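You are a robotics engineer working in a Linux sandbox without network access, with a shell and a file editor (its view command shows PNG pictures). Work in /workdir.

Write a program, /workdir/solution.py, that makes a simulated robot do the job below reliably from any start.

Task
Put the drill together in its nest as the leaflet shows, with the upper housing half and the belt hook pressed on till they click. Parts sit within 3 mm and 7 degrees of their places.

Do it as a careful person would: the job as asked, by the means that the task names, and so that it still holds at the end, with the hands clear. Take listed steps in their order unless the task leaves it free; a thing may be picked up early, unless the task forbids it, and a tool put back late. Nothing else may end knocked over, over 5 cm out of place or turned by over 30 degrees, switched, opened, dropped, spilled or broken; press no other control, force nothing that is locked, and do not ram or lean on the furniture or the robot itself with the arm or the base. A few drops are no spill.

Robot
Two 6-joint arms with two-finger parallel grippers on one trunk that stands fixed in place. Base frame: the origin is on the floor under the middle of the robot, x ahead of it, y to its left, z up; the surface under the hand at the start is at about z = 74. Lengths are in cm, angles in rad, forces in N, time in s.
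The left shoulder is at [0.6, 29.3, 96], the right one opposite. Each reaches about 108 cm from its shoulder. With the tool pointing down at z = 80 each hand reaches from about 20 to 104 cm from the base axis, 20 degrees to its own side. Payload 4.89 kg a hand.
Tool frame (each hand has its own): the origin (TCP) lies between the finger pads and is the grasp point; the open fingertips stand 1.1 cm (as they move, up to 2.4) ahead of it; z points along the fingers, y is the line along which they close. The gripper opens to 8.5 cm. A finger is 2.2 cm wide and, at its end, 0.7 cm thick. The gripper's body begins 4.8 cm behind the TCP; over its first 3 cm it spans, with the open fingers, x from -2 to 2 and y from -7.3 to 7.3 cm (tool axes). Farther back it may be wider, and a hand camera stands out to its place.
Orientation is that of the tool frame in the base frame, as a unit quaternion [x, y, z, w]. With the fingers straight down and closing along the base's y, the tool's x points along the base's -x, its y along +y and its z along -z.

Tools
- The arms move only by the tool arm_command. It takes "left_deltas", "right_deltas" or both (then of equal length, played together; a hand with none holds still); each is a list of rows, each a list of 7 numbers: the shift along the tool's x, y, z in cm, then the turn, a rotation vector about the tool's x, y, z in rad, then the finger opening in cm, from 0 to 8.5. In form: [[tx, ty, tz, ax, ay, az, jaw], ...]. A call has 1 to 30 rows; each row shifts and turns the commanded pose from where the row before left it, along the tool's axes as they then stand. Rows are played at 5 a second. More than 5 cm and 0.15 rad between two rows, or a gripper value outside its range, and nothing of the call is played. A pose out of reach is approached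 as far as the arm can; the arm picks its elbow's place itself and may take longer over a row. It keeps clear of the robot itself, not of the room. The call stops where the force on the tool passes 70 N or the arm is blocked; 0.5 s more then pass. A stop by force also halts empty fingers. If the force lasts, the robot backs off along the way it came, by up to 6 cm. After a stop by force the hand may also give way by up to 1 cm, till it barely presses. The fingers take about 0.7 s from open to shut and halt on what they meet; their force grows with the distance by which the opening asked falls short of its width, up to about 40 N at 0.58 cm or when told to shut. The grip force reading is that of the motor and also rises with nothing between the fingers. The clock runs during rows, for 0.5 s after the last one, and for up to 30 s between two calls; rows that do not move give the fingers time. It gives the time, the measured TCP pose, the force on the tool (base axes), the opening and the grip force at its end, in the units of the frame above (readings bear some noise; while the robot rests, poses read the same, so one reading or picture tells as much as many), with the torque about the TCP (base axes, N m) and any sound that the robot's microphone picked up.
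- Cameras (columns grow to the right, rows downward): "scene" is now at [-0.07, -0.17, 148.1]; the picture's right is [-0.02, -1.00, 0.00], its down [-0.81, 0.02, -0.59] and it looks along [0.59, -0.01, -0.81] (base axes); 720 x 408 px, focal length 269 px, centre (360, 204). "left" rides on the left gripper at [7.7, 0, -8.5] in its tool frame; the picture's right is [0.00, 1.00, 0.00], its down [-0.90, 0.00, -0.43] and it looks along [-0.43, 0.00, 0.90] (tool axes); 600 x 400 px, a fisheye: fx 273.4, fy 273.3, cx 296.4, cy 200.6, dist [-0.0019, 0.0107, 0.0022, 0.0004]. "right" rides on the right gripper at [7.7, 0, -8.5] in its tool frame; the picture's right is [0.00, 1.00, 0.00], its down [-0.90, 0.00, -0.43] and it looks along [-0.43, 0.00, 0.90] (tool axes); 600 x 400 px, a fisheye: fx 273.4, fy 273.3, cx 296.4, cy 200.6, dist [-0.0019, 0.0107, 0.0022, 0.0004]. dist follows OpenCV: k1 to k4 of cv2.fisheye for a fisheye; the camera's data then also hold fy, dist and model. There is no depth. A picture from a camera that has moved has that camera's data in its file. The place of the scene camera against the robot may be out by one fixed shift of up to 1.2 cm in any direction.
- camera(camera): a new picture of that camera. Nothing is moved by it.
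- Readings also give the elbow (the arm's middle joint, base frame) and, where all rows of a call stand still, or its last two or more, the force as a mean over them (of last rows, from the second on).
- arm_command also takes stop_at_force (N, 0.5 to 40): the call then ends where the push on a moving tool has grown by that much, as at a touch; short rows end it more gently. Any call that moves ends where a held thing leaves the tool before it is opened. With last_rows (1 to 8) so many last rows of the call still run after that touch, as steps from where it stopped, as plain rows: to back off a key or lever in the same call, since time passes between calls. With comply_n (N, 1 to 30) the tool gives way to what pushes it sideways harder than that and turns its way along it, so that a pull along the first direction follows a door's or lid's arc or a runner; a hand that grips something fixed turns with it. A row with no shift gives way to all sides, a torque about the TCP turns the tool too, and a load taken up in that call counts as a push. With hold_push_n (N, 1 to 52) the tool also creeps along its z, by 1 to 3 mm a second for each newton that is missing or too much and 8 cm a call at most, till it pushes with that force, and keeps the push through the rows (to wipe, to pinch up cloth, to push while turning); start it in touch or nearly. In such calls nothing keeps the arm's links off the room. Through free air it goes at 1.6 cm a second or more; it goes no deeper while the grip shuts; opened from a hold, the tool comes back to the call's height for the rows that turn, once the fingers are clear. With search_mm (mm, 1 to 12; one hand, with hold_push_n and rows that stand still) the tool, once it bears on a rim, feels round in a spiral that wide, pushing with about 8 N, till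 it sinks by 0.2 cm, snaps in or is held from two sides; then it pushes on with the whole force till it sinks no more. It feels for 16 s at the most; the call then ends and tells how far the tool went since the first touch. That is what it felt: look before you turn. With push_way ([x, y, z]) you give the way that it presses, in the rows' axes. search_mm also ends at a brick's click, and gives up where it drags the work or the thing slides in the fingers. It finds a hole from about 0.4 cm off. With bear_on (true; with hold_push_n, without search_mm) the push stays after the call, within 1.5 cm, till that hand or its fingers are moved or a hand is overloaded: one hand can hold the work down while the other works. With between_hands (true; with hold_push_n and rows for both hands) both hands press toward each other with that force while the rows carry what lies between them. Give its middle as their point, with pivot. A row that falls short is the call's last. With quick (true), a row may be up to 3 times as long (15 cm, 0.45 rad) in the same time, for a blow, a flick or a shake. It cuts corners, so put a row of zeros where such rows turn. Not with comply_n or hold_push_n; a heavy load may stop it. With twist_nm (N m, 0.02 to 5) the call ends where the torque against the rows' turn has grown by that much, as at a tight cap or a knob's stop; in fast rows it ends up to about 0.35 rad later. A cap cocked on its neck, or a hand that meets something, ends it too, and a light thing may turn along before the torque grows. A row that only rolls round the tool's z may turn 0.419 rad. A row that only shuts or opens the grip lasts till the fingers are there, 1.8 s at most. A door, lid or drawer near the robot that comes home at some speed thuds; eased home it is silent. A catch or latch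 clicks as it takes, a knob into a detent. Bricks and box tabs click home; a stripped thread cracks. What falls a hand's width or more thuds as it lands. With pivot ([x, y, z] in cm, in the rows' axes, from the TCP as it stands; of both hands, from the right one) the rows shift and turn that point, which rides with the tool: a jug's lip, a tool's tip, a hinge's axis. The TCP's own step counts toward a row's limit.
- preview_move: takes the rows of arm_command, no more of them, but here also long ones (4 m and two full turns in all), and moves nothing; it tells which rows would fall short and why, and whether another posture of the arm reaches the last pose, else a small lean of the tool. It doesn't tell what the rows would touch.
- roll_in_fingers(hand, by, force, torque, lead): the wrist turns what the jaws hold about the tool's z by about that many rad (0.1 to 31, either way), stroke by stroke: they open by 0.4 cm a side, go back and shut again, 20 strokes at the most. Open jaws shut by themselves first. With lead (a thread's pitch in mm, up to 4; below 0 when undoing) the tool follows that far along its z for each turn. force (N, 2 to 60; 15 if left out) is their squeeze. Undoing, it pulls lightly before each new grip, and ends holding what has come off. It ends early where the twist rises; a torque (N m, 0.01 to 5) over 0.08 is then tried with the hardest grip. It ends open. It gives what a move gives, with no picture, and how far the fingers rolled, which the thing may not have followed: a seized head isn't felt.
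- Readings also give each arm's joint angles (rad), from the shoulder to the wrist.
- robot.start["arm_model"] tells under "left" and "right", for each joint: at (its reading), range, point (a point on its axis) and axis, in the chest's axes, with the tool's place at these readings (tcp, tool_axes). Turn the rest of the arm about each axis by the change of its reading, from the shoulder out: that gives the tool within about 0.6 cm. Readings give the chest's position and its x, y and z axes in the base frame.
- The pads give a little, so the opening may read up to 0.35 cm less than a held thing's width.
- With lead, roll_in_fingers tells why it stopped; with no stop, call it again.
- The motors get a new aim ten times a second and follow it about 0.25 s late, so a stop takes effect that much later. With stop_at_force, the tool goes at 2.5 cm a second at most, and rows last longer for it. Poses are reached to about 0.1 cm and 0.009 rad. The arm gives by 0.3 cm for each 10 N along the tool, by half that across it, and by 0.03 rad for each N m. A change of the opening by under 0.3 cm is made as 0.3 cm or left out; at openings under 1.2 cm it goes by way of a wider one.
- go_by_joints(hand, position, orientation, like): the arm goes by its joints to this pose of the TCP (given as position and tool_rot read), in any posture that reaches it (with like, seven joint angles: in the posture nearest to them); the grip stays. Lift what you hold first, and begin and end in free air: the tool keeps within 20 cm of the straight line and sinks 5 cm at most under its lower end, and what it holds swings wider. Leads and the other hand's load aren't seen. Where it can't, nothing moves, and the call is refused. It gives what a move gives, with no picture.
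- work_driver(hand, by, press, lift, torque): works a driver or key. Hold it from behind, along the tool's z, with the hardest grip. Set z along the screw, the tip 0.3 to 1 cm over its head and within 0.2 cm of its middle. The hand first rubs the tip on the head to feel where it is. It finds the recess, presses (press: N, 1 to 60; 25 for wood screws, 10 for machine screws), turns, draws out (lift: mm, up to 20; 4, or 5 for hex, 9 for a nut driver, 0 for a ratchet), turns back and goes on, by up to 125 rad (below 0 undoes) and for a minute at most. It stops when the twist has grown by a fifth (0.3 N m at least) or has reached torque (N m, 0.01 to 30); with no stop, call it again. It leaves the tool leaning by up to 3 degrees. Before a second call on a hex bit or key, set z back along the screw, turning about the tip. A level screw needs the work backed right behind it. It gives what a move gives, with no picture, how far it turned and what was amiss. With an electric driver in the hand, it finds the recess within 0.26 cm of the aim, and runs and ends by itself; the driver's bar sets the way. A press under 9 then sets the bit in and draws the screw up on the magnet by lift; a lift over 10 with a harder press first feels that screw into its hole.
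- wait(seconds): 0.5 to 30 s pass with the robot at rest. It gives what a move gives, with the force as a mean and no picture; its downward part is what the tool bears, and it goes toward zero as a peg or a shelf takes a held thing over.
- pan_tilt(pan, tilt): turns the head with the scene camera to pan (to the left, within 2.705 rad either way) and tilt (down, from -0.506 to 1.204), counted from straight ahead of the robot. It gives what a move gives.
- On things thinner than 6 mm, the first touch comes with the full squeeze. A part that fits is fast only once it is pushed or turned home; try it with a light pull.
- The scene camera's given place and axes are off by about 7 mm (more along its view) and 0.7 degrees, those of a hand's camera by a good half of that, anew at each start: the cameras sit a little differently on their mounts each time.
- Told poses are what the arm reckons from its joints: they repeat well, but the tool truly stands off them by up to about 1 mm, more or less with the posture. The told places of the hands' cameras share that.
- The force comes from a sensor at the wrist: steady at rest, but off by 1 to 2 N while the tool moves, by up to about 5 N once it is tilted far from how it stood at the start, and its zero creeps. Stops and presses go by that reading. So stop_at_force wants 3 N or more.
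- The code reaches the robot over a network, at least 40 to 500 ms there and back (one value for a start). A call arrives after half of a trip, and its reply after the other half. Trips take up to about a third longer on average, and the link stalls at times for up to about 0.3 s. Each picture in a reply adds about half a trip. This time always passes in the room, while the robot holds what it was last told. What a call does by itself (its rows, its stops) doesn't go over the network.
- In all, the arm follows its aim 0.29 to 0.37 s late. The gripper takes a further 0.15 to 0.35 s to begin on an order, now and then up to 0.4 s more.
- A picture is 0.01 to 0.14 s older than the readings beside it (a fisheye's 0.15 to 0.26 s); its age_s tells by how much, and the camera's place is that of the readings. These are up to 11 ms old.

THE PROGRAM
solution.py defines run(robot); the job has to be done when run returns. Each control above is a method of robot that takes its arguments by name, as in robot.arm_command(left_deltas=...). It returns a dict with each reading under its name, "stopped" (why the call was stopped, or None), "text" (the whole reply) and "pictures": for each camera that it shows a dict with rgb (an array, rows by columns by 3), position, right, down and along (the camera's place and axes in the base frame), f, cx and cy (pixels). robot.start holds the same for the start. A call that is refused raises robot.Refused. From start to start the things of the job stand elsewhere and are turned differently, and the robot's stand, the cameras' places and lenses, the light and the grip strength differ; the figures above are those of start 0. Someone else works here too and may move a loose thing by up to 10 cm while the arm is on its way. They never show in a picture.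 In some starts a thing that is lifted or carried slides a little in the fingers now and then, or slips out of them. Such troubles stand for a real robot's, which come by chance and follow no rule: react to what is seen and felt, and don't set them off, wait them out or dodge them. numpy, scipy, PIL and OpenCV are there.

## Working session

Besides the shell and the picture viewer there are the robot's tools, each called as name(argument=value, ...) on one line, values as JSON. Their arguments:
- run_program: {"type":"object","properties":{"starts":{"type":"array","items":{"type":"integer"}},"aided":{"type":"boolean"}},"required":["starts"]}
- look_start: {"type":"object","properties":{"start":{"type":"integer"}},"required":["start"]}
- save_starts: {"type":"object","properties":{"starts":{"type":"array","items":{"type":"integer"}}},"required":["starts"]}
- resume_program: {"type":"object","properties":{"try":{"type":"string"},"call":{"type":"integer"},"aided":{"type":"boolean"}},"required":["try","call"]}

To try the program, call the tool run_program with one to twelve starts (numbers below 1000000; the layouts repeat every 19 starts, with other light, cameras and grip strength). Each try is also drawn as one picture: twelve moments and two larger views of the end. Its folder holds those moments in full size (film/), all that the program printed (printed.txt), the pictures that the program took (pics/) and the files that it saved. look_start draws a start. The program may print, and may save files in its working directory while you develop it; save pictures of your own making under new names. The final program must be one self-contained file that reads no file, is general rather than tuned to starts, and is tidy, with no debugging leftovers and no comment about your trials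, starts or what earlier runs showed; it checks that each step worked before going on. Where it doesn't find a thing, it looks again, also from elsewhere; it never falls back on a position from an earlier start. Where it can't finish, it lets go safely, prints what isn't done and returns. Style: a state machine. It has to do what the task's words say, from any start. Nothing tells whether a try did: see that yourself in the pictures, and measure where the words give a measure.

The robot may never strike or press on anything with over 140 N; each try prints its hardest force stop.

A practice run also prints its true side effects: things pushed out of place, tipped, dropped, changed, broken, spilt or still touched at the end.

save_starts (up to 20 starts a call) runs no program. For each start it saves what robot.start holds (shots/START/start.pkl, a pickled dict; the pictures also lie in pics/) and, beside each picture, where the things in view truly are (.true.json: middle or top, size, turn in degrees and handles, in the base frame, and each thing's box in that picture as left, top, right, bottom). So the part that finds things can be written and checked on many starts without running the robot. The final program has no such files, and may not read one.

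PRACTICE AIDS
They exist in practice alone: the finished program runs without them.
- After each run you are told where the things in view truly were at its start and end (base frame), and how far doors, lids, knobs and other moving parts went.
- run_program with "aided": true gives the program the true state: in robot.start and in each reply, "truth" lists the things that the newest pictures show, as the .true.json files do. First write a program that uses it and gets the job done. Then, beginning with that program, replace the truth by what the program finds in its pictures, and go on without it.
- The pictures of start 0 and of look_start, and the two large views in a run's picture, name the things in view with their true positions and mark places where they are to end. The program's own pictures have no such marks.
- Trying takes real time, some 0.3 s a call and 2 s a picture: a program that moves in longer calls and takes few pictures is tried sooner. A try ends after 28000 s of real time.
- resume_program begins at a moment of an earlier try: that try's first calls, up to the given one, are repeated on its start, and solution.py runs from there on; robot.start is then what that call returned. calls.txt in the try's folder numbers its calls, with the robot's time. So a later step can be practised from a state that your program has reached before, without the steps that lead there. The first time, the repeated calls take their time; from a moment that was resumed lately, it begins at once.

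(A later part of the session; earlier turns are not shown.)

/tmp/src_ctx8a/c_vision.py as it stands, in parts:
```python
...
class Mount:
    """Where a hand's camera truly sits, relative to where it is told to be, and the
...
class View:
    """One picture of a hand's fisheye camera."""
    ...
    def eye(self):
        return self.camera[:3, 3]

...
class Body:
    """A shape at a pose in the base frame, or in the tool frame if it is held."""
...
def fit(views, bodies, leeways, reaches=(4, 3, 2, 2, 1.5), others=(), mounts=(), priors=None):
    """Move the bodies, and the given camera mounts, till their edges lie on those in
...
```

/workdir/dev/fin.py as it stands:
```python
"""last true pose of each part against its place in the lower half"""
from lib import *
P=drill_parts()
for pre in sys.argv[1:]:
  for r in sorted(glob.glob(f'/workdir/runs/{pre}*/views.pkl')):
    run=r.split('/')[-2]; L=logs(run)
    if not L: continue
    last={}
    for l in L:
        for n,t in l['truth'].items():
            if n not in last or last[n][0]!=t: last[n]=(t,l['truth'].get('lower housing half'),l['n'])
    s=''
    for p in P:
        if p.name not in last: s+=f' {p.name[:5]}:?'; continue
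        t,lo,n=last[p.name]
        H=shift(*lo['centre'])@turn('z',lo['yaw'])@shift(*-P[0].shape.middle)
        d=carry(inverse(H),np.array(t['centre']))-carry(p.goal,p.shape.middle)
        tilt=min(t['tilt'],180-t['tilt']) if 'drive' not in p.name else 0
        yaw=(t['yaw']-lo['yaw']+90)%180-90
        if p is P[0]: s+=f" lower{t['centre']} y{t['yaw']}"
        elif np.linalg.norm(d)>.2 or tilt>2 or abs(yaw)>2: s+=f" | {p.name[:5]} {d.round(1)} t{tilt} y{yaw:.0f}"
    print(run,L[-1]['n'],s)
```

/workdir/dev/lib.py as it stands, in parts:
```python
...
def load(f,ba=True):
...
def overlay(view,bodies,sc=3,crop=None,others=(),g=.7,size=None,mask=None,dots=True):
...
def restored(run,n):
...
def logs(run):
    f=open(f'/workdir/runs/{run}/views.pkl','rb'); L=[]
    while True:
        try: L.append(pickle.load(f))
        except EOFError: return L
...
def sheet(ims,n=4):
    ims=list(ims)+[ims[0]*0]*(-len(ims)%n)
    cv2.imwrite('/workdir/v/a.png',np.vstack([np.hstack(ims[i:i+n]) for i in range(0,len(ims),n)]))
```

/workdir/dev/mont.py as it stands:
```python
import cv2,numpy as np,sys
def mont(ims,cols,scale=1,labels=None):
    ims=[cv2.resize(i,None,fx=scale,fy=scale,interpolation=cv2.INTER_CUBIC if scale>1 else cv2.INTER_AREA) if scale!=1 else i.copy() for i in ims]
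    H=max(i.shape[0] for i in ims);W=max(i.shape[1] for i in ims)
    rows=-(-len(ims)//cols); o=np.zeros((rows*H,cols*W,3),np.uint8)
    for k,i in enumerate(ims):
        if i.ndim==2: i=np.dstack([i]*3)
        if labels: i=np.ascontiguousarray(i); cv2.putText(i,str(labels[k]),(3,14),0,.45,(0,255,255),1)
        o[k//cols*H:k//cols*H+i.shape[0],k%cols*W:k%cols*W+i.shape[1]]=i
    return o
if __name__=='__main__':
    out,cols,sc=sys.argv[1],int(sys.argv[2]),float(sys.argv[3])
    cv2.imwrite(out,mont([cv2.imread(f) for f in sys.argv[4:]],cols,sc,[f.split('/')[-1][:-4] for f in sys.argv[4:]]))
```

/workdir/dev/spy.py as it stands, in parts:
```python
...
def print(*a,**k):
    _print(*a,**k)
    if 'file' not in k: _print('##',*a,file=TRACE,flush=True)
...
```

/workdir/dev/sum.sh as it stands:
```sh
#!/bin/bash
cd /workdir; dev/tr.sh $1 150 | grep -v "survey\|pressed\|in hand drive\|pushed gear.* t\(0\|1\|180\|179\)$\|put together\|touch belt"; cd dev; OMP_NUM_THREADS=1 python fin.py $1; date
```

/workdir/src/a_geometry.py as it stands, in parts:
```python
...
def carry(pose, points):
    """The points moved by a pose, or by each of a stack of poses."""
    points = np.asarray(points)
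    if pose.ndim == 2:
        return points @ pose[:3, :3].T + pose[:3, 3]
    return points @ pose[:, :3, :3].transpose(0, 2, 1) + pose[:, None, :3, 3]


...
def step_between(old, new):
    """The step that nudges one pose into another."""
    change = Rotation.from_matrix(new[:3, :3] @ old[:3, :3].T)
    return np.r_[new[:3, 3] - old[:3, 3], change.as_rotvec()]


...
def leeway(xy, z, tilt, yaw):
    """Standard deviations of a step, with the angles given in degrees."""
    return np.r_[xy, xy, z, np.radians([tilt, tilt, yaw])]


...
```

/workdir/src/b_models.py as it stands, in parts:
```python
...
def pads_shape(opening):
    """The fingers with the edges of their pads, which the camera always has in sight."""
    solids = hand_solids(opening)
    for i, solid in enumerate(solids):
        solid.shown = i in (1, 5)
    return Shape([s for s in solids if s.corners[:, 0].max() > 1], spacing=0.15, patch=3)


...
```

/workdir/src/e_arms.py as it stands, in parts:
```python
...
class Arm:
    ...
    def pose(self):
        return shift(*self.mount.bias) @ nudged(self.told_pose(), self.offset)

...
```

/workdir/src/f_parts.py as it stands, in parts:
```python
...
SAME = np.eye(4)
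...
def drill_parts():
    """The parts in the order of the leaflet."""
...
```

run_program(starts=[234,237,238,239,240], aided=true)

```text
start 234: the program ran to its end; ended at 987 s after 406 calls; force stops 0; side effects: none; picture: runs/052_start234/film.png
truly, at the start (base frame, cm): lower housing half middle [59.4, 3.0, 76.3], turned -90.0 degrees; drive unit middle [73.7, -65.8, 76.5], turned -142.0 degrees; speed trigger middle [46.2, -11.3, 75.3], turned 135.0 degrees; motor controller middle [47.8, -55.9, 75.2], turned 8.0 degrees; terminal block middle [55.9, -23.9, 76.2], turned -126.0 degrees; lamp module middle [69.9, -18.0, 75.7], turned 88.0 degrees; gear selector middle [60.9, -31.6, 75.7], turned -40.0 degrees; reversing bar middle [51.5, -58.5, 77.4], turned -90.0 degrees; upper housing half middle [51.8, 28.7, 76.3], turned 176.0 degrees; belt hook middle [73.7, -10.4, 74.7], turned 165.0 degrees; leaflet middle [88.0, -14.5, 87.3], turned -90.0 degrees
truly, at the end (base frame, cm): lower housing half middle [60.0, -16.2, 77.1], turned -90.0 degrees; drive unit middle [66.8, -21.5, 78.7], turned -90.0 degrees; speed trigger middle [61.7, -16.6, 78.8], turned -90.0 degrees; terminal block middle [51.3, -15.6, 78.8], turned -90.0 degrees; gear selector middle [69.9, -18.1, 78.8], turned -90.0 degrees; reversing bar middle [64.0, -15.8, 78.8], turned -90.0 degrees; upper housing half middle [59.9, -16.2, 81.1], turned -90.0 degrees; belt hook middle [53.2, -16.1, 83.5], turned -90.0 degrees
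lower housing half: in place
drive unit: in place
speed trigger: in place
motor controller: in place
terminal block: in place
lamp module: in place
gear selector: in place
reversing bar: in place
upper housing half: in place
belt hook: in place
The drill is put together.

start 237: the program ran to its end; ended at 961 s after 426 calls; force stops 0; side effects: none; picture: runs/052_start237/film.png
truly, at the start (base frame, cm): lower housing half middle [62.7, 24.6, 76.2], turned -93.0 degrees; drive unit middle [66.6, -9.2, 76.5], turned 170.0 degrees; speed trigger middle [71.2, -24.3, 75.5], turned 50.0 degrees; motor controller middle [47.3, 9.0, 74.9], turned -169.0 degrees; terminal block middle [44.5, -23.8, 75.4], turned -168.0 degrees; lamp module middle [61.5, 7.4, 75.7], turned -171.0 degrees; gear selector middle [45.0, 2.8, 74.5], turned -2.0 degrees; reversing bar middle [56.5, -33.5, 77.4], turned -90.0 degrees; upper housing half middle [74.0, 42.2, 76.3], turned -95.0 degrees; belt hook middle [43.1, 30.8, 74.7], turned -92.0 degrees; leaflet middle [90.5, -2.3, 87.3], turned -95.0 degrees
truly, at the end (base frame, cm): lower housing half middle [64.9, 8.8, 77.1], turned -90.0 degrees; drive unit middle [71.8, 3.7, 78.7], turned -90.0 degrees; speed trigger middle [66.6, 8.5, 78.8], turned -90.0 degrees; terminal block middle [56.2, 9.4, 78.8], turned -90.0 degrees; reversing bar middle [68.8, 9.2, 78.8], turned -90.0 degrees; upper housing half middle [64.8, 8.8, 81.1], turned -90.0 degrees; belt hook middle [58.1, 8.8, 83.5], turned -91.0 degrees
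lower housing half: in place
drive unit: in place
speed trigger: in place
LIFT_OUT: the motor controller does not go in
motor controller: in place
terminal block: in place
lamp module: in place
gear selector: in place
reversing bar: in place
upper housing half: in place
belt hook: in place
The drill is put together.

start 238: the program ran to its end; ended at 968 s after 414 calls; force stops 0; side effects: none; picture: runs/052_start238/film.png
truly, at the start (base frame, cm): lower housing half middle [79.2, 16.6, 76.4], turned 130.0 degrees; drive unit middle [58.6, -7.2, 76.6], turned -15.0 degrees; speed trigger middle [82.8, -23.2, 75.5], turned 12.0 degrees; motor controller middle [76.6, -5.6, 75.7], turned -80.0 degrees; terminal block middle [46.1, -36.1, 75.4], turned -94.0 degrees; gear selector middle [91.0, -24.6, 74.9], turned 96.0 degrees; reversing bar middle [66.5, -38.5, 77.4], turned -90.0 degrees; upper housing half middle [59.9, 39.8, 76.3], turned -63.0 degrees; belt hook middle [76.2, 35.6, 74.7], turned 131.0 degrees
truly, at the end (base frame, cm): lower housing half middle [75.0, 3.7, 77.1], turned -90.0 degrees; drive unit middle [81.8, -1.7, 78.8], turned -90.0 degrees; speed trigger middle [76.7, 3.3, 78.8], turned -90.0 degrees; terminal block middle [66.2, 4.3, 78.8], turned 89.0 degrees; reversing bar middle [79.0, 4.1, 78.8], turned -90.0 degrees; upper housing half middle [74.9, 3.7, 81.2], turned -90.0 degrees; belt hook middle [68.2, 3.7, 83.5], turned -91.0 degrees
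lower housing half: in place
drive unit: in place
speed trigger: in place
motor controller: in place
terminal block: in place
lamp module: in place
gear selector: in place
reversing bar: in place
upper housing half: in place
PUT_IN: the left hand did not get to [66.  4. 88.]
belt hook: in place
The drill is put together.

start 239: the program ran to its end; ended at 967 s after 406 calls; force stops 0; side effects: none; picture: runs/052_start239/film.png
truly, at the start (base frame, cm): lower housing half middle [65.2, 13.2, 76.1], turned -64.0 degrees; drive unit middle [72.1, -26.4, 77.0], turned -8.0 degrees; speed trigger middle [59.7, -14.4, 74.9], turned 100.0 degrees; motor controller middle [70.4, -1.2, 75.7], turned 10.0 degrees; terminal block middle [57.1, -27.4, 75.4], turned 130.0 degrees; lamp module middle [58.1, -8.0, 74.9], turned -148.0 degrees; gear selector middle [86.3, -6.1, 75.7], turned 41.0 degrees; reversing bar middle [66.5, -38.5, 77.4], turned -90.0 degrees; upper housing half middle [74.1, 37.3, 76.3], turned -89.0 degrees; belt hook middle [75.5, 47.7, 74.7], turned -64.0 degrees
truly, at the end (base frame, cm): lower housing half middle [75.0, 3.8, 77.1], turned -90.0 degrees; drive unit middle [81.8, -1.5, 78.8], turned -90.0 degrees; speed trigger middle [76.6, 3.4, 78.8], turned -90.0 degrees; terminal block middle [66.2, 4.4, 78.8], turned 90.0 degrees; reversing bar middle [78.9, 4.2, 78.8], turned -90.0 degrees; upper housing half middle [74.9, 3.8, 81.1], turned -90.0 degrees; belt hook middle [68.2, 3.8, 83.5], turned -90.0 degrees
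lower housing half: in place
drive unit: in place
speed trigger: in place
motor controller: in place
PUT_IN: the left hand did not get to [66.  4. 85.]
terminal block: in place
lamp module: in place
gear selector: in place
reversing bar: in place
upper housing half: in place
belt hook: in place
The drill is put together.

start 240: the program ran to its end; ended at 976 s after 421 calls; force stops 0; side effects: none; picture: runs/052_start240/film.png
truly, at the start (base frame, cm): lower housing half middle [55.6, 16.0, 75.9], turned -60.0 degrees; drive unit middle [47.4, -13.9, 76.5], turned 88.0 degrees; speed trigger middle [62.8, -49.1, 74.9], turned -35.0 degrees; motor controller middle [71.8, -5.3, 75.7], turned 56.0 degrees; terminal block middle [78.3, -26.1, 76.0], turned -51.0 degrees; lamp module middle [57.0, -34.6, 74.7], turned 83.0 degrees; gear selector middle [87.2, -12.7, 74.5], turned -36.0 degrees; reversing bar middle [61.5, -38.5, 77.4], turned -90.0 degrees; upper housing half middle [58.7, 39.8, 76.3], turned 90.0 degrees; belt hook middle [72.6, 29.3, 74.7], turned 11.0 degrees; leaflet middle [95.2, 11.2, 87.3], turned -83.0 degrees
truly, at the end (base frame, cm): lower housing half middle [70.0, 3.8, 77.1], turned -90.0 degrees; drive unit middle [76.8, -1.6, 78.8], turned -90.0 degrees; speed trigger middle [71.7, 3.4, 78.8], turned -91.0 degrees; terminal block middle [61.3, 4.5, 78.8], turned 90.0 degrees; reversing bar middle [73.9, 4.2, 78.8], turned -90.0 degrees; upper housing half middle [69.9, 3.8, 81.1], turned -90.0 degrees; belt hook middle [63.2, 3.8, 83.5], turned -91.0 degrees
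lower housing half: in place
drive unit: in place
speed trigger: in place
motor controller: in place
terminal block: in place
lamp module: in place
gear selector: in place
reversing bar: in place
upper housing half: in place
belt hook: in place
The drill is put together.
```

```bash
cd /workdir; dev/sum.sh 052
```

```text
052_start234
110 in hand lower moved=[ 0.01 -0.11 -0.2 ] turned=[0.4 1.  2.9] quality=0.65 | e-t[-0.1   0.    0.04] t1
189 measure motor quality=-0.37 edges=0.09 share=1.00 | e-t[ 2.72 -3.77  1.41] t0
241 in hand termina moved=[-0.   -0.    0.28] turned=[ 0. -0. -0.] quality=0.66 | e-t[-0.01 -0.19 -0.02] t0
266 in hand lamp moved=[-0.    0.    0.19] turned=[-0. -0.  0.] quality=0.53 | e-t[ 0.05 -0.06 -0.05] t1
326 in hand reversi moved=[-0.    0.   -0.23] turned=[-0.  0.  0.] quality=0.39 | e-t[-0.01 -0.09  0.15] t1
052_start237
 34 relook lamp distance=0.08 angle=0.33 quality=0.45 share=1.00 | e-t[-0.09 -0.07  0.02] t0
 67 in hand lower moved=[-0.15 -0.    0.2 ] turned=[ 0.8 -0.1 -0.3] quality=0.67 | e-t[ 0.14  0.15 -0.01] t1
 71 touch lower left=3.49 stopped=True force=[0.9 0.2 0.1]
 72 search lower off=[0.36 0.03 2.73] 
 77 in hand lower moved=[-0.01 -0.03  0.3 ] turned=[-0.4  6.5  0.8] quality=0.65 | e-t[0.14 0.11 0.02] t7
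 77 base nest moved=[0.22 0.15 0.  ]
 88 seat lower off=[-0.15  0.08  0.17] angle=0.28 q=0.77 q2=0.77 | e-t[-0.07  0.19  0.09] t0
116 seat drive off=[-0.17 -0.05  0.02] angle=0.12 q=0.57 q2=0.57 | e-t[-0.07  0.12 -0.04] t73
150 measure gear quality=1.04 edges=0.68 share=1.00 | e-t[-0.11  0.33  0.05] t130
162 in hand motor moved=[-0.  -0.  -0.3] turned=[-0.  0.  0.] quality=0.66 | e-t[0.02 0.18 0.27] t1
167 touch motor left=0.32 stopped=True force=[0.2 0.4 0.7]
168 search motor off=[-0.12  0.05  0.29] 
173 in hand motor moved=[-0.  0.  0.] turned=[-0.  0.  0.] quality=0.68 | e-t[-0.03  0.15  0.24] t1
173 base lower moved=[0.17 0.14 0.  ] | e-t[ 0.15  0.18 -0.08] t0
177 touch motor left=0.61 stopped=True force=[-0.5  0.2 -0.1]
178 search motor off=[-0.11 -0.15  0.32] 
183 in hand motor moved=[-0. -0. -0.] turned=[-0.  0.  0.] quality=0.67 | e-t[-0.04  0.14  0.26] t1
183 base lower moved=[ 0.2 -0.   0. ] | e-t[ 0.08  0.14 -0.08] t0
188 touch motor left=0.59 stopped=True force=[0.1 1.  0. ]
189 search motor off=[-0.31  0.03  0.31] 
## LIFT_OUT: the motor controller does not go in
196 touch motor left=0.29 stopped=True force=[-0.1  0.8  0.5]
301 in hand gear moved=[-0.01 -0.   -0.01] turned=[-0. -0.  0.] quality=0.74 | e-t[0.17 0.15 0.24] t178
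301 base lower moved=[0.19 0.17 0.  ] | e-t[ 0.01  0.2  -0.08] t0
307 touch gear left=0.21 stopped=True force=[0.6 1.7 2.1]
344 in hand reversi moved=[ 0.   -0.   -0.23] turned=[ 0.  0. -0.] quality=0.46 | e-t[-0.04 -0.01  0.16] t1
348 touch reversi left=0.20 stopped=True force=[-1.5 -1.1  0.2]
360 seat drive off=[-0.24  0.02 -0.03] angle=0.54 q=0.59 q2=0.59 | e-t[-0.03  0.21  0.02] t79
365 measure upper quality=0.84 edges=0.58 share=1.00 | e-t[0.05 0.22 0.31] t0
367 relook upper distance=0.08 angle=0.83 quality=0.95 share=1.00 | e-t[0.02 0.15 0.34] t0
377 in hand upper moved=[-0.24 -0.03  0.28] turned=[-0.4 -1.9  0.2] quality=0.76 | e-t[ 0.13  0.07 -0.07] t0
381 in hand upper moved=[-0.   -0.    0.01] turned=[-0.  0.  0.] quality=0.75 | e-t[ 0.22  0.15 -0.1 ] t0
384 touch upper left=0.46 stopped=True force=[0.2 2.8 0. ]
394 seat upper off=[-0.13 -0.1   0.19] angle=0.74 q=0.63 q2=0.63 | e-t[-0.16  0.17  0.16] t0
412 base upper moved=[ 0.15 -0.03  0.  ] | e-t[-0.01  0.14  0.16] t0
415 search belt off=[-0.11  0.31  0.29] 
425 seat belt off=[ 0.04 -0.08 -0.15] angle=1.19 q=0.35 q2=0.35 | e-t[-0.08 -0.13 -0.2 ] t0
052_start238
 51 relook lower distance=0.21 angle=0.67 quality=-0.20 share=0.99 | e-t[-0.42 -5.23  0.52] t3
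 75 in hand lower moved=[ 0.04 -0.09  0.05] turned=[ 0.5 -0.1  2.2] quality=0.71 | e-t[ 0.08  0.08 -0.07] t3
 79 touch lower left=-0.66 stopped=False force=[-3.8  1.5  1.8]
342 in hand upper moved=[ 0.03 -0.15  0.66] turned=[0.4 2.2 3.4] quality=0.79 | e-t[ 0.02  0.11 -0.06] t2
   STOP 371 stopped in row 5 (left hand): the held thing left the tool
## PUT_IN: the left hand did not get to [66.  4. 88.]
052_start239
   STOP 201 stopped in row 5 (left hand): the held thing left the tool
## PUT_IN: the left hand did not get to [66.  4. 85.]
255 in hand lamp moved=[ 0.    0.   -0.16] turned=[-0. -0.  0.] quality=0.45 | e-t[ 0.04 -0.02  0.02] t0
052_start240
334 in hand reversi moved=[ 0.   0.  -0.2] turned=[-0.  0. -0.] quality=0.51 | e-t[-0.13  0.08  0.12] t0
052_start234 405  lower[60.0, -16.2, 77.1] y-90.0 | drive [ 0.1 -0.2 -0.1] t0 y0 | belt  [-0.1 -0.1 -0. ] t0 y0
052_start237 425  lower[64.9, 8.8, 77.1] y-90.0
052_start238 413  lower[75.0, 3.7, 77.1] y-90.0 | drive [ 0.2 -0.2 -0. ] t0 y0
052_start239 405  lower[75.0, 3.8, 77.1] y-90.0
052_start240 420  lower[70.0, 3.8, 77.1] y-90.0 | drive [ 0.2 -0.2 -0. ] t0 y0 | gear  [ 0.1 -0.2 -0.1] t0 y-1
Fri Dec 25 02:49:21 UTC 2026
```

```bash
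cd /workdir; cut -c1-150 runs/052_start237/trace.txt | grep -v "choose\|entry\|relook\|grasp\|PROF" | awk 'NR<=105'
```

```text
 18 survey lower quality=0.88 merits=[140.97  39.06] | e-t[-0.04  0.01  0.01] t1
 18 survey upper quality=0.95 merits=[93.48] | e-t[ 0.05  0.1  -0.09] t0
 18 survey drive quality=0.70 merits=[51.7] | e-t[ 0.12  0.02 -0.15] t71
 18 survey termina quality=0.99 merits=[9.6] | e-t[-0.03  0.03 -0.  ] t0
 18 survey gear quality=0.98 merits=[4.9] | e-t[-0.11  0.05  0.06] t130
 18 survey speed quality=0.74 merits=[8.84 0.63] | e-t[-0.05  0.07  0.06] t0
 18 survey reversi quality=0.63 merits=[1.93] | e-t[-0.05  0.   -0.05] t0
 18 survey belt quality=0.73 merits=[9.21 2.08] | e-t[ 0.13  0.19 -0.05] t0
 18 survey motor quality=0.69 merits=[11.15] | e-t[-0.13  0.03 -0.01] t0
 18 survey lamp quality=0.67 merits=[2.67] | e-t[-0.13 -0.02  0.02] t0
 22 measure reversi quality=0.65 edges=0.29 share=0.86 | e-t[ 0.05  0.02 -0.04] t0
 27 measure lamp quality=0.75 edges=0.50 share=1.00 | e-t[-0.07  0.14  0.02] t0
 32 measure lamp quality=0.82 edges=0.59 share=1.00 | e-t[-0.01 -0.04  0.02] t0
 44 in hand lamp moved=[ 0.    0.   -0.05] turned=[ 0. -0. -0.] quality=0.32 | e-t[ 0.   -0.04  0.01] t1
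 46 touch lamp left=0.05 stopped=True force=[-0.1 -0.7  0.7]
 55 measure lower quality=0.81 edges=0.54 share=0.99 | e-t[-0.01  0.14  0.2 ] t1
 67 in hand lower moved=[-0.15 -0.    0.2 ] turned=[ 0.8 -0.1 -0.3] quality=0.67 | e-t[ 0.14  0.15 -0.01] t1
 69 in hand lower moved=[-0.   -0.    0.01] turned=[-0.  0.  0.] quality=0.67 | e-t[ 0.14  0.15 -0.02] t0
 69 base nest moved=[0.11 0.05 0.  ]
 71 touch lower left=3.49 stopped=True force=[0.9 0.2 0.1]
   NEW 72 {'the left tool went since the first touch': [0.19, -0.07, -0.55]}
   STOP 72 stopped in row 2 (left hand): it sank and bears again, or is held from two sides; the commanded pose is now the measured one
 72 search lower off=[0.36 0.03 2.73] | left joints allow a turn about the tool's z of: [3.142, -2.967] the left tool went since the first touch: [0.1
 77 in hand lower moved=[-0.01 -0.03  0.3 ] turned=[-0.4  6.5  0.8] quality=0.65 | e-t[0.14 0.11 0.02] t7
 77 base nest moved=[0.22 0.15 0.  ]
 80 touch lower left=0.03 stopped=True force=[0.7 0.5 0.9]
 88 seat lower off=[-0.15  0.08  0.17] angle=0.28 q=0.77 q2=0.77 | e-t[-0.07  0.19  0.09] t0
## lower housing half: in place
 93 measure drive quality=0.79 edges=0.48 share=1.00 | e-t[ 0.1  -0.01 -0.06] t71
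102 in hand drive moved=[0.01 0.02 0.06] turned=[-0.  -1.8  0.3] quality=0.50 | e-t[ 0.17  0.03 -0.05] t71
104 in hand drive moved=[-0.    0.01 -0.  ] turned=[-0.   0.   0.1] quality=0.54 | e-t[-0.01  0.19 -0.02] t71
104 base lower moved=[-0.04 -0.06  0.  ] | e-t[-0.09  0.13 -0.08] t0
108 touch drive left=-0.26 stopped=False force=[ 0.9 -1.4 -4.4]
116 seat drive off=[-0.17 -0.05  0.02] angle=0.12 q=0.57 q2=0.57 | e-t[-0.07  0.12 -0.04] t73
## drive unit: in place
120 measure speed quality=0.80 edges=0.59 share=1.00 | e-t[-0.02  0.05  0.09] t0
131 in hand speed moved=[-0.    0.    0.04] turned=[ 0.  0. -0.] quality=0.53 | e-t[-0.07 -0.   -0.06] t1
131 base lower moved=[ 0.01 -0.   -0.  ] | e-t[-0.11  0.02 -0.08] t0
137 touch speed left=0.03 stopped=True force=[-0.1 -0.2  0.3]
145 seat speed off=[-0.03  0.02  0.03] angle=0.84 q=0.70 q2=0.70 | e-t[-0.03 -0.05  0.04] t0
## speed trigger: in place
150 measure motor quality=0.78 edges=0.48 share=1.00 | e-t[-0.09  0.15 -0.  ] t0
150 measure gear quality=1.04 edges=0.68 share=1.00 | e-t[-0.11  0.33  0.05] t130
162 in hand motor moved=[-0.  -0.  -0.3] turned=[-0.  0.  0.] quality=0.66 | e-t[0.02 0.18 0.27] t1
162 base lower moved=[0.11 0.06 0.  ] | e-t[-0.02  0.1  -0.08] t0
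167 touch motor left=0.32 stopped=True force=[0.2 0.4 0.7]
   NEW 168 {'the left tool went since the first touch': [-0.1, 0.0, -0.02]}
168 search motor off=[-0.12  0.05  0.29] | left joints allow a turn about the tool's z of: [3.316, -2.618] the left tool went since the first touch: [
173 in hand motor moved=[-0.  0.  0.] turned=[-0.  0.  0.] quality=0.68 | e-t[-0.03  0.15  0.24] t1
173 base lower moved=[0.17 0.14 0.  ] | e-t[ 0.15  0.18 -0.08] t0
177 touch motor left=0.61 stopped=True force=[-0.5  0.2 -0.1]
   NEW 178 {'the left tool went since the first touch': [-0.04, -0.19, 0.0]}
   STOP 178 stopped in row 2 (left hand): it sank and bears again, or is held from two sides; the commanded pose is now the measured one
178 search motor off=[-0.11 -0.15  0.32] | left joints allow a turn about the tool's z of: [3.316, -2.618] the left tool went since the first touch: [
183 in hand motor moved=[-0. -0. -0.] turned=[-0.  0.  0.] quality=0.67 | e-t[-0.04  0.14  0.26] t1
183 base lower moved=[ 0.2 -0.   0. ] | e-t[ 0.08  0.14 -0.08] t0
188 touch motor left=0.59 stopped=True force=[0.1 1.  0. ]
   NEW 189 {'the left tool went since the first touch': [-0.28, 0.05, 0.04]}
   STOP 189 stopped in row 2 (left hand): it sank and bears again, or is held from two sides; the commanded pose is now the measured one
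189 search motor off=[-0.31  0.03  0.31] | left joints allow a turn about the tool's z of: [3.316, -2.618] the left tool went since the first touch: [
## LIFT_OUT: the motor controller does not go in
196 touch motor left=0.29 stopped=True force=[-0.1  0.8  0.5]
205 measure motor quality=0.83 edges=0.52 share=1.00 | e-t[-0.06 -0.01 -0.01] t0
218 in hand motor moved=[ 0.    0.   -0.01] turned=[-0. -0.  0.] quality=0.75 | e-t[ 0.04 -0.06  0.03] t1
218 base lower moved=[-0.01 -0.03 -0.  ] | e-t[-0.03  0.1  -0.08] t0
222 touch motor left=0.02 stopped=True force=[-0.4 -0.4  0.2]
230 seat motor off=[-0.06  0.03  0.1 ] angle=1.05 q=0.73 q2=0.73 | e-t[-0.11  0.02  0.06] t0
## motor controller: in place
234 measure termina quality=0.98 edges=0.61 share=1.00 | e-t[-0.01  0.02 -0.03] t0
244 in hand termina moved=[-0.  0. -0.] turned=[ 0. -0.  0.] quality=0.64 | e-t[-0.03 -0.03  0.04] t2
244 base lower moved=[-0.  0. -0.] | e-t[-0.22  0.04 -0.08] t0
246 touch termina left=0.05 stopped=True force=[ 0.3 -0.4  0.9]
254 seat termina off=[-0.08 -0.    0.07] angle=1.43 q=0.78 q2=0.78 | e-t[-0.03 -0.04  0.06] t0
## terminal block: in place
259 measure lamp quality=0.84 edges=0.57 share=1.00 | e-t[-0.03  0.19  0.03] t0
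273 in hand lamp moved=[0.   0.   0.05] turned=[ 0. -0. -0.] quality=0.41 | e-t[ 0.   -0.   -0.04] t2
273 base lower moved=[-0.03 -0.   -0.  ] | e-t[-0.23  0.03 -0.08] t0
278 touch lamp left=-0.04 stopped=True force=[-0.5 -1.2  1.1]
286 seat lamp off=[ 0.   -0.02  0.  ] angle=0.50 q=0.59 q2=0.59 | e-t[-0.01  0.   -0.  ] t0
## lamp module: in place
291 measure gear quality=0.97 edges=0.60 share=1.00 | e-t[-0.11  0.18  0.05] t130
301 in hand gear moved=[-0.01 -0.   -0.01] turned=[-0. -0.  0.] quality=0.74 | e-t[0.17 0.15 0.24] t178
301 base lower moved=[0.19 0.17 0.  ] | e-t[ 0.01  0.2  -0.08] t0
307 touch gear left=0.21 stopped=True force=[0.6 1.7 2.1]
319 pushed gear at=[0.   1.14 2.86] force=[0.2 1.  0.9] | e-t[0.09 0.17 0.21] t180
327 seat gear off=[ 0.   -0.01  0.01] angle=0.13 q=0.40 q2=0.40 | e-t[-0.1  -0.02  0.  ] t180
## gear selector: in place
332 measure reversi quality=0.70 edges=0.34 share=0.86 | e-t[-0.01  0.06 -0.05] t0
344 in hand reversi moved=[ 0.   -0.   -0.23] turned=[ 0.  0. -0.] quality=0.46 | e-t[-0.04 -0.01  0.16] t1
344 base lower moved=[ 0.03 -0.01 -0.  ] | e-t[-0.14  0.07 -0.08] t0
348 touch reversi left=0.20 stopped=True force=[-1.5 -1.1  0.2]
356 seat reversi off=[ 0.01  0.01 -0.06] angle=0.83 q=0.39 q2=0.39 | e-t[-0.08 -0.07 -0.07] t1
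## reversing bar: in place
360 seat drive off=[-0.24  0.02 -0.03] angle=0.54 q=0.59 q2=0.59 | e-t[-0.03  0.21  0.02] t79
360 seat speed off=[-0.06  0.02  0.03] angle=0.85 q=0.70 q2=0.70 | e-t[-0.04 -0.01  0.04] t0
360 seat motor off=[-0.01  0.01 -0.02] angle=1.54 q=0.62 q2=0.62 | e-t[-0.05 -0.   -0.05] t0
360 seat termina off=[0.02 0.02 0.  ] angle=0.84 q=0.50 q2=0.50 | e-t[-0.04 -0.09 -0.  ] t0
360 seat lamp off=[ 0.03 -0.01  0.02] angle=0.48 q=0.36 q2=0.36 | e-t[-0.07  0.01  0.01] t0
360 seat gear off=[ 0.   -0.02 -0.05] angle=0.23 q=0.70 q2=0.70 | e-t[-0.07  0.   -0.05] t180
360 seat reversi off=[-0.05  0.   -0.05] angle=0.73 q=0.49 q2=0.49 | e-t[-0.07 -0.02 -0.06] t1
365 measure upper quality=0.84 edges=0.58 share=1.00 | e-t[0.05 0.22 0.31] t0
377 in hand upper moved=[-0.24 -0.03  0.28] turned=[-0.4 -1.9  0.2] quality=0.76 | e-t[ 0.13  0.07 -0.07] t0
381 in hand upper moved=[-0.   -0.    0.01] turned=[-0.  0.  0.] quality=0.75 | e-t[ 0.22  0.15 -0.1 ] t0
381 base lower moved=[0.01 0.   0.  ] | e-t[-0.13  0.06 -0.08] t0
384 touch upper left=0.46 stopped=True force=[0.2 2.8 0. ]
```

```bash
cd /workdir/dev; export OMP_NUM_THREADS=1 OPENBLAS_NUM_THREADS=1; cat > t86.py <<'E'
from lib import *
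for run in [r.split('/')[-1] for r in sorted(glob.glob('/workdir/runs/04[489]*'))+sorted(glob.glob('/workdir/runs/05*'))]:
    L=logs(run); s=L[0]['state']; E=[[],[]]; M=[[],[]]
    P={p.name:p for p in drill_parts()}
    for l in L:
        t=l['truth'].get(l['name']); h=l['views'][-1]['hand']
        if t and l['tag'] in('in hand',) and P[l['name']].small:
            e=carry(l['pose'],P[l['name']].shape.middle)-t['centre']
            if np.linalg.norm(e)<.6: E[h].append(e[2])
    print(run[:3],run[9:],*[f"| m{p[:3,3]} r{np.degrees(step_between(np.eye(4),p)[3:])} b{b} ez {np.median(E[i]) if E[i] else np.nan:.2f}" for i,(p,b,*_) in enumerate(s['m'])])
E
python t86.py | sed 's/  */ /g'; sed -n '/^class Mount/,/^class View/p;/^def fit(/,$p' ../src/c_vision.py; grep -n "def pads_shape" -A12 ../src/*.py
```

```text
044 211 | m[0.21 0.23 0.28] r[ 0.38 0.35 -0.1 ] b[ 0.07 -0.06 0.14] ez 0.04 | m[ 0.05 0.09 -0.33] r[-0.67 -0.27 0.18] b[-0.07 0.06 -0.11] ez -0.05
044 213 | m[ 0.03 -0.36 -0.5 ] r[ 0.34 0.25 -0.38] b[-0.14 0.07 0.02] ez 0.06 | m[-0.08 0.18 -0.16] r[-0.37 0.2 -0.35] b[ 0.14 -0.07 -0.17] ez -0.04
044 214 | m[ 0.03 0.22 -0.25] r[ 0.02 -0.11 0.24] b[0.04 0.09 0.17] ez 0.03 | m[0.31 0.08 0.98] r[-0.15 -0.1 0.02] b[-0.04 -0.09 -0.05] ez -0.00
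044 215 | m[-0.27 -0.29 0.42] r[0.26 0.21 0.02] b[ 0.02 -0.05 0.08] ez 0.00 | m[ 0.39 -0.13 -0.52] r[-0.1 0.14 0.03] b[-0.02 0.05 0.01] ez -0.05
044 216 | m[-0.13 0.49 0.21] r[0.07 0.25 0.24] b[ 0.01 -0.01 0.08] ez 0.03 | m[0.22 0.14 0.08] r[-0.11 0.16 0.08] b[-0.01 0.01 -0.01] ez 0.09
048 217 | m[ 0.18 -0.28 0.13] r[-0.34 -0.12 -0.11] b[0.09 0.04 0.1 ] ez -0.03 | m[-0.32 -0.2 0.46] r[ 0.05 0.25 -0.17] b[-0.09 -0.04 -0.12] ez -0.05
048 218 | m[0.14 0.04 0.48] r[-0.2 0.09 0.23] b[-0.08 -0.02 0.1 ] ez 0.04 | m[-0.12 -0.09 0.48] r[ 0.47 -0.24 0.09] b[ 0.08 0.02 -0.08] ez -0.03
048 219 | m[-0.02 0.24 -0.14] r[0.11 0.21 0.07] b[0.07 0.1 0.09] ez -0.01 | m[ 0.06 0.09 -0.89] r[ 0.34 -0.12 0.37] b[-0.07 -0.1 0.21] ez -0.05
048 220 | m[-0.06 0.2 0.55] r[0.37 0.15 0.27] b[0.04 0.08 0.05] ez -0.01 | m[0.25 0.23 1.2 ] r[-0.21 0.24 -0.03] b[-0.04 -0.08 -0.11] ez -0.03
048 221 | m[-0.23 0.14 1.01] r[-0.29 -0.26 -0.32] b[-0.02 0.07 0.14] ez -0.00 | m[ 0.28 -0.12 -0.27] r[-0.17 0.43 -0.54] b[ 0.02 -0.07 -0.1 ] ez -0.03
049 222 | m[ 0.73 -0.35 0.41] r[ 0.2 0.22 -0.12] b[0.01 0.09 0.07] ez 0.10 | m[-0.13 -0.26 0.14] r[ 0.05 -0.42 0.05] b[-0.01 -0.09 -0.04] ez 0.00
049 223 | m[0.21 0.1 0.51] r[ 0.36 -0.17 -0.34] b[ 0.02 0.15 -0.04] ez 0.03 | m[0.29 0.26 0.5 ] r[-0.18 0.56 0.16] b[-0.02 -0.15 -0. ] ez -0.03
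049 224 | m[ 0.28 -0.26 0.24] r[-0.08 -0.35 -0.01] b[-0.02 0.06 0.07] ez -0.03 | m[ 0.09 -0.09 -0.68] r[ 0.12 -0.27 -0.2 ] b[ 0.02 -0.06 -0.02] ez 0.04
049 225 | m[-0.07 -0.12 0.13] r[-0.13 0.11 -0.15] b[-0.05 0.08 0.08] ez 0.01 | m[0.05 0.27 0.15] r[0.48 0.27 0.28] b[ 0.05 -0.08 -0.03] ez -0.01
049 231 | m[-0.31 0.3 -0.36] r[ 0.21 0.11 -0.08] b[-0.1 -0.01 0.11] ez 0.05 | m[0.23 0.27 0.44] r[ 0.11 -0.24 -0.12] b[0.1 0.01 0.02] ez -0.01
050 226 | m[-0.28 -0.69 -0.49] r[ 0.05 0.15 -0.05] b[ 0.06 -0.09 0.08] ez -0.04 | m[ 0.13 -0.1 -0.23] r[0.08 0.18 0.26] b[-0.06 0.09 0.04] ez -0.05
050 227 | m[-0. -0.22 0.04] r[ 0.21 -0.31 0.47] b[0.1 0.05 0.06] ez nan | m[ 0.36 -0.27 0.15] r[ 0.18 0.3 -0.11] b[-0.1 -0.05 -0.06] ez -0.07
050 228 | m[0.13 0.13 0.57] r[ 0.3 0.12 -0.03] b[-0.07 -0.02 0.07] ez 0.04 | m[ 0.09 0.03 -0.05] r[ 0.24 0.38 -0.02] b[0.07 0.02 0.06] ez -0.03
050 229 | m[-0.45 -0. -0.21] r[-0.02 -0.08 0.06] b[-0.03 0.02 0.15] ez 0.06 | m[-0.21 0.28 -0.02] r[-0.23 -0.45 0.38] b[ 0.03 -0.02 -0.05] ez 0.05
050 230 | m[-0.14 -0.19 0.06] r[0.24 0.1 0.26] b[0.06 0.11 0.08] ez -0.02 | m[0.55 0.09 0.27] r[-0.16 0.31 0.35] b[-0.06 -0.11 0.03] ez -0.01
051 232 | m[-0.29 0.37 0.13] r[ 0.43 0.25 -0.09] b[0.05 0.16 0.13] ez 0.01 | m[ 0.13 -0.1 -0.07] r[0.08 0. 0.2 ] b[-0.05 -0.16 -0.04] ez -0.03
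051 233 | m[-0.71 0.11 0.34] r[-0.1 0.17 0.02] b[0.05 0.05 0.09] ez 0.03 | m[ 0.21 0.36 -0.12] r[-0.22 -0.07 -0.13] b[-0.05 -0.05 0.01] ez -0.02
051 234 | m[ 0.21 0.25 -0.15] r[-0.18 -0.04 0.08] b[0.09 0.01 0. ] ez -0.02 | m[-0.38 -0.45 0.13] r[-0.17 0.25 0.16] b[-0.09 -0.01 -0.04] ez -0.03
051 235 | m[ 0.08 -0.17 -0.11] r[-0.13 -0.09 -0.14] b[ 0.09 -0.01 0.1 ] ez -0.01 | m[-0.09 0.24 0.55] r[-0.46 0.21 0.01] b[-0.09 0.01 -0.06] ez -0.02
051 236 | m[-0.15 0.3 0.28] r[0.37 0.36 0.25] b[-0.02 -0.12 0.18] ez 0.02 | m[-0.08 0.29 -0.25] r[ 0.36 -0.23 0.42] b[ 0.02 0.12 -0.02] ez 0.03
052 234 | m[ 0.21 0.25 -0.16] r[-0.17 -0.03 0.07] b[ 0.09 -0. 0.02] ez -0.00 | m[-0.38 -0.44 0.13] r[-0.14 0.22 0.2 ] b[-0.09 0. -0.04] ez -0.04
052 237 | m[0.16 0.12 0.07] r[0.2 0.03 0.12] b[-0.15 0.15 0.08] ez 0.24 | m[-0.06 0.26 0.34] r[-0.45 0.29 0.21] b[ 0.15 -0.15 -0.01] ez 0.02
052 238 | m[-0.1 -0.08 0.25] r[-0.3 -0.08 0.36] b[-0.07 0.05 0.06] ez -0.02 | m[-0.08 0.04 0.47] r[-0.02 0.12 0.09] b[ 0.07 -0.05 0.04] ez -0.05
052 239 | m[ 0.42 0.24 -0.48] r[0.06 0.27 0.03] b[0.04 0.12 0.1 ] ez 0.03 | m[-0.05 -0.18 0.4 ] r[-0.35 0.16 0.26] b[-0.04 -0.12 0.02] ez -0.00
052 240 | m[ 0.7 -0.32 -0.05] r[ 0.19 0.03 -0.33] b[-0.1 -0.01 0.07] ez -0.03 | m[ 0.08 -0.25 0.47] r[-0.14 0.08 -0.26] b[0.1 0.01 0.01] ez -0.06
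class Mount:
    """Where a hand's camera truly sits, relative to where it is told to be, and the
    small shift that makes this arm's readings agree with the other's."""

    def __init__(self):
        self.pose = np.eye(4)
        self.bias = np.zeros(3)
        self.rays = None


class View:
def fit(views, bodies, leeways, reaches=(4, 3, 2, 2, 1.5), others=(), mounts=(), priors=None):
    """Move the bodies, and the given camera mounts, till their edges lie on those in
    the views. leeways and priors tell how far each body may be from which pose."""
    priors = priors or [b.pose.copy() for b in bodies]
    spread = np.concatenate(list(leeways) + [leeway(0.6, 0.6, 0.7, 0.7)] * len(mounts))
    stiffness = 1 / np.maximum(spread, 1e-5) ** 2
    seen = {}
    for round_, reach in enumerate(reaches):
        rows, misses, weights = [], [], []
        for (i, body), (j, view) in itertools.product(enumerate(bodies), enumerate(views)):
            if round_ % 3 == 0:
                seen[i, j] = edges_in_view(view, body, list(others) + list(bodies))
            if len(seen[i, j]) < 4:
                continue
            pose = body.pose_in(view)
            points, pixels, normals, slopes = edge_geometry(view, pose, body.shape, seen[i, j])
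            offsets, sure = edge_offsets(view, pixels, normals, reach)
            row = np.zeros((len(points), len(spread)))
            frame = view.tool[:3, :3] if body.held else np.eye(3)
            row[:, 6 * i:6 * i + 6] = np.c_[slopes @ frame, np.cross(points - pose[:3, 3], slopes) @ frame]
            if view.mount in mounts:
                k = 6 * (len(bodies) + list(mounts).index(view.mount))
                frame = view.told[:3, :3]
                row[:, k:k + 6] = -np.c_[slopes @ frame, np.cross(points - view.eye, slopes) @ frame]
            rows.append(row)
            misses.append(offsets)
            weights.append(sure * 0.5)
        if not rows:
            return
        rows, misses, weights = np.vstack(rows), np.concatenate(misses), np.concatenate(weights)
        drift = np.concatenate([step_between(p, b.pose) for p, b in zip(priors, bodies)]
                               + [step_between(np.eye(4), m.pose) for m in mounts])
        step = np.zeros(len(spread))
        for scale in (0.7 * reach, 0.4 * reach, 0.3 * reach):
            weight = weights / (1 + ((misses - rows @ step) / scale) ** 2) ** 2
            step = np.linalg.solve((rows.T * weight) @ rows + np.diag(stiffness),
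                                   rows.T @ (weight * misses) - stiffness * drift)
        for thing, change in zip(list(bodies) + list(mounts), step.reshape(-1, 6)):
            thing.pose = nudged(thing.pose, change)

../src/b_models.py:35:def pads_shape(opening):
../src/b_models.py-36-    """The fingers with the edges of their pads, which the camera always has in sight."""
../src/b_models.py-37-    solids = hand_solids(opening)
../src/b_models.py-38-    for i, solid in enumerate(solids):
../src/b_models.py-39-        solid.shown = i in (1, 5)
../src/b_models.py-40-    return Shape([s for s in solids if s.corners[:, 0].max() > 1], spacing=0.15, patch=3)
../src/b_models.py-41-
../src/b_models.py-42-
../src/b_models.py-43-def leaflet_shape():
../src/b_models.py-44-    return Shape([prism([(-9.65, 0), (9.65, 0), (3.8, 26.5)], -21, 21, "paper", axis=0)],
../src/b_models.py-45-                 spacing=1.0, patch=2.0)
../src/b_models.py-46-
../src/b_models.py-47-
```

```bash
cd /workdir/dev; export OMP_NUM_THREADS=1 OPENBLAS_NUM_THREADS=1; ls ../runs/052_start237/pics | head -30 | tr '\n' ' '; cat > t87.py <<'E'
from lib import *
def survey_views(run):
    l=logs(run)[0]; w=restored(run,l['state']); M={'left':Mount(),'right':Mount()}; V={'left':[],'right':[]}
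    F=sorted(glob.glob(f'/workdir/runs/{run}/pics/*.json'),key=lambda f:int(f.split('/')[-1].split('_')[0]))
    F=[f for f in F if 'scene' not in f]
    n0=int(open(f'/workdir/runs/{run}/trace.txt').read().split(' survey')[0].split()[-1])
    k=sum('camera' in x for x in open(f'/workdir/runs/{run}/calls.txt').readlines()[:n0+1] if int(x.split()[0])<=n0)
    first=[f for f in F if f.split('/')[-1].startswith('000')]; rest=[f for f in F if f not in first][:k]
    for f in first+rest:
        h=f[:-5].split('_')[-1]; d=json.load(open(f)); d['rgb']=cv2.imread(f[:-5]+'.png')[...,::-1].copy(); V[h].append(View(d,M[h],8.52))
    return w,M,V
def show(tag,m,f): print(' ',tag,m.pose[:3,3],np.degrees(step_between(np.eye(4),m.pose)[3:]),'F',f.pose[:3,3])
if __name__=='__main__':
    run='052_start237'; w,M,V=survey_views(run); ims=[]
    for h in M:
        views=V[h]; m=M[h]; print(h,len(views))
        fixture=Body(w.scene.fixture.shape,w.scene.fixture.pose.copy())
        fit(views,[fixture],[leeway(1.5,.02,.05,1.5)],(12,12,10,8,6,4,3,2,2),mounts=[m]); show('1',m,fixture)
        fingers=Body(pads_shape(8.52),SAME,held=True,name='fingers')
        ims.append(overlay(views[-1],[fingers],sc=2)[480:800,:1200])
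        for i in range(4):
            fit(views,[fixture,fingers],[leeway(.5,.15,.1,.5),leeway(.03,.02,.02,.02)],(5,4,3,2,2,1.5,1.5),mounts=[m],priors=None if i==0 else pri); show('2',m,fixture); print('   fingers',fingers.pose[:3,3])
            if i==0: pri=[fixture.pose.copy(),SAME]; ims.append(overlay(views[-1],[fingers],sc=2)[480:800,:1200])
    sheet(ims,1)
E
python t87.py
```

```text
000_left.json 000_left.png 000_right.json 000_right.png 000_scene.json 000_scene.png 004_left.json 004_left.png 007_left.json 007_left.png 009_left.json 009_left.png 012_left.json 012_left.png 016_right.json 016_right.png 018_right.json 018_right.png 021_right.json 021_right.png 023_right.json 023_right.png 026_right.json 026_right.png 028_right.json 028_right.png 032_left.json 032_left.png 035_left.json 035_left.png left 5
  1 [ 0.1   0.11 -0.05] [0.16 0.14 0.11] F [64.52  7.87 74.  ]
  2 [ 0.12 -0.1  -0.03] [-0.06  0.21 -0.07] F [64.55  7.95 73.96]
   fingers [-0.02 -0.01 -0.  ]
  2 [ 0.12 -0.12 -0.03] [-0.09  0.21 -0.08] F [64.56  7.95 73.95]
   fingers [-0.01 -0.01 -0.  ]
  2 [ 0.12 -0.12 -0.03] [-0.09  0.21 -0.08] F [64.56  7.94 73.95]
   fingers [-0.01 -0.01 -0.  ]
  2 [ 0.12 -0.12 -0.03] [-0.09  0.21 -0.08] F [64.56  7.94 73.95]
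   fingers [-0.01 -0.01 -0.  ]
right 5
  1 [0.02 0.35 0.32] [-0.35  0.25  0.11] F [64.2  8.2 74. ]
  2 [-0.08  0.25  0.31] [-0.51  0.31  0.21] F [64.24  8.15 74.04]
   fingers [-0.01  0.05  0.  ]
  2 [-0.09  0.24  0.31] [-0.53  0.33  0.21] F [64.24  8.15 74.05]
   fingers [-0.    0.04  0.  ]
  2 [-0.09  0.24  0.31] [-0.53  0.33  0.21] F [64.24  8.15 74.05]
   fingers [-0.    0.04  0.  ]
  2 [-0.09  0.24  0.31] [-0.53  0.33  0.21] F [64.24  8.15 74.05]
   fingers [-0.    0.04  0.  ]
```

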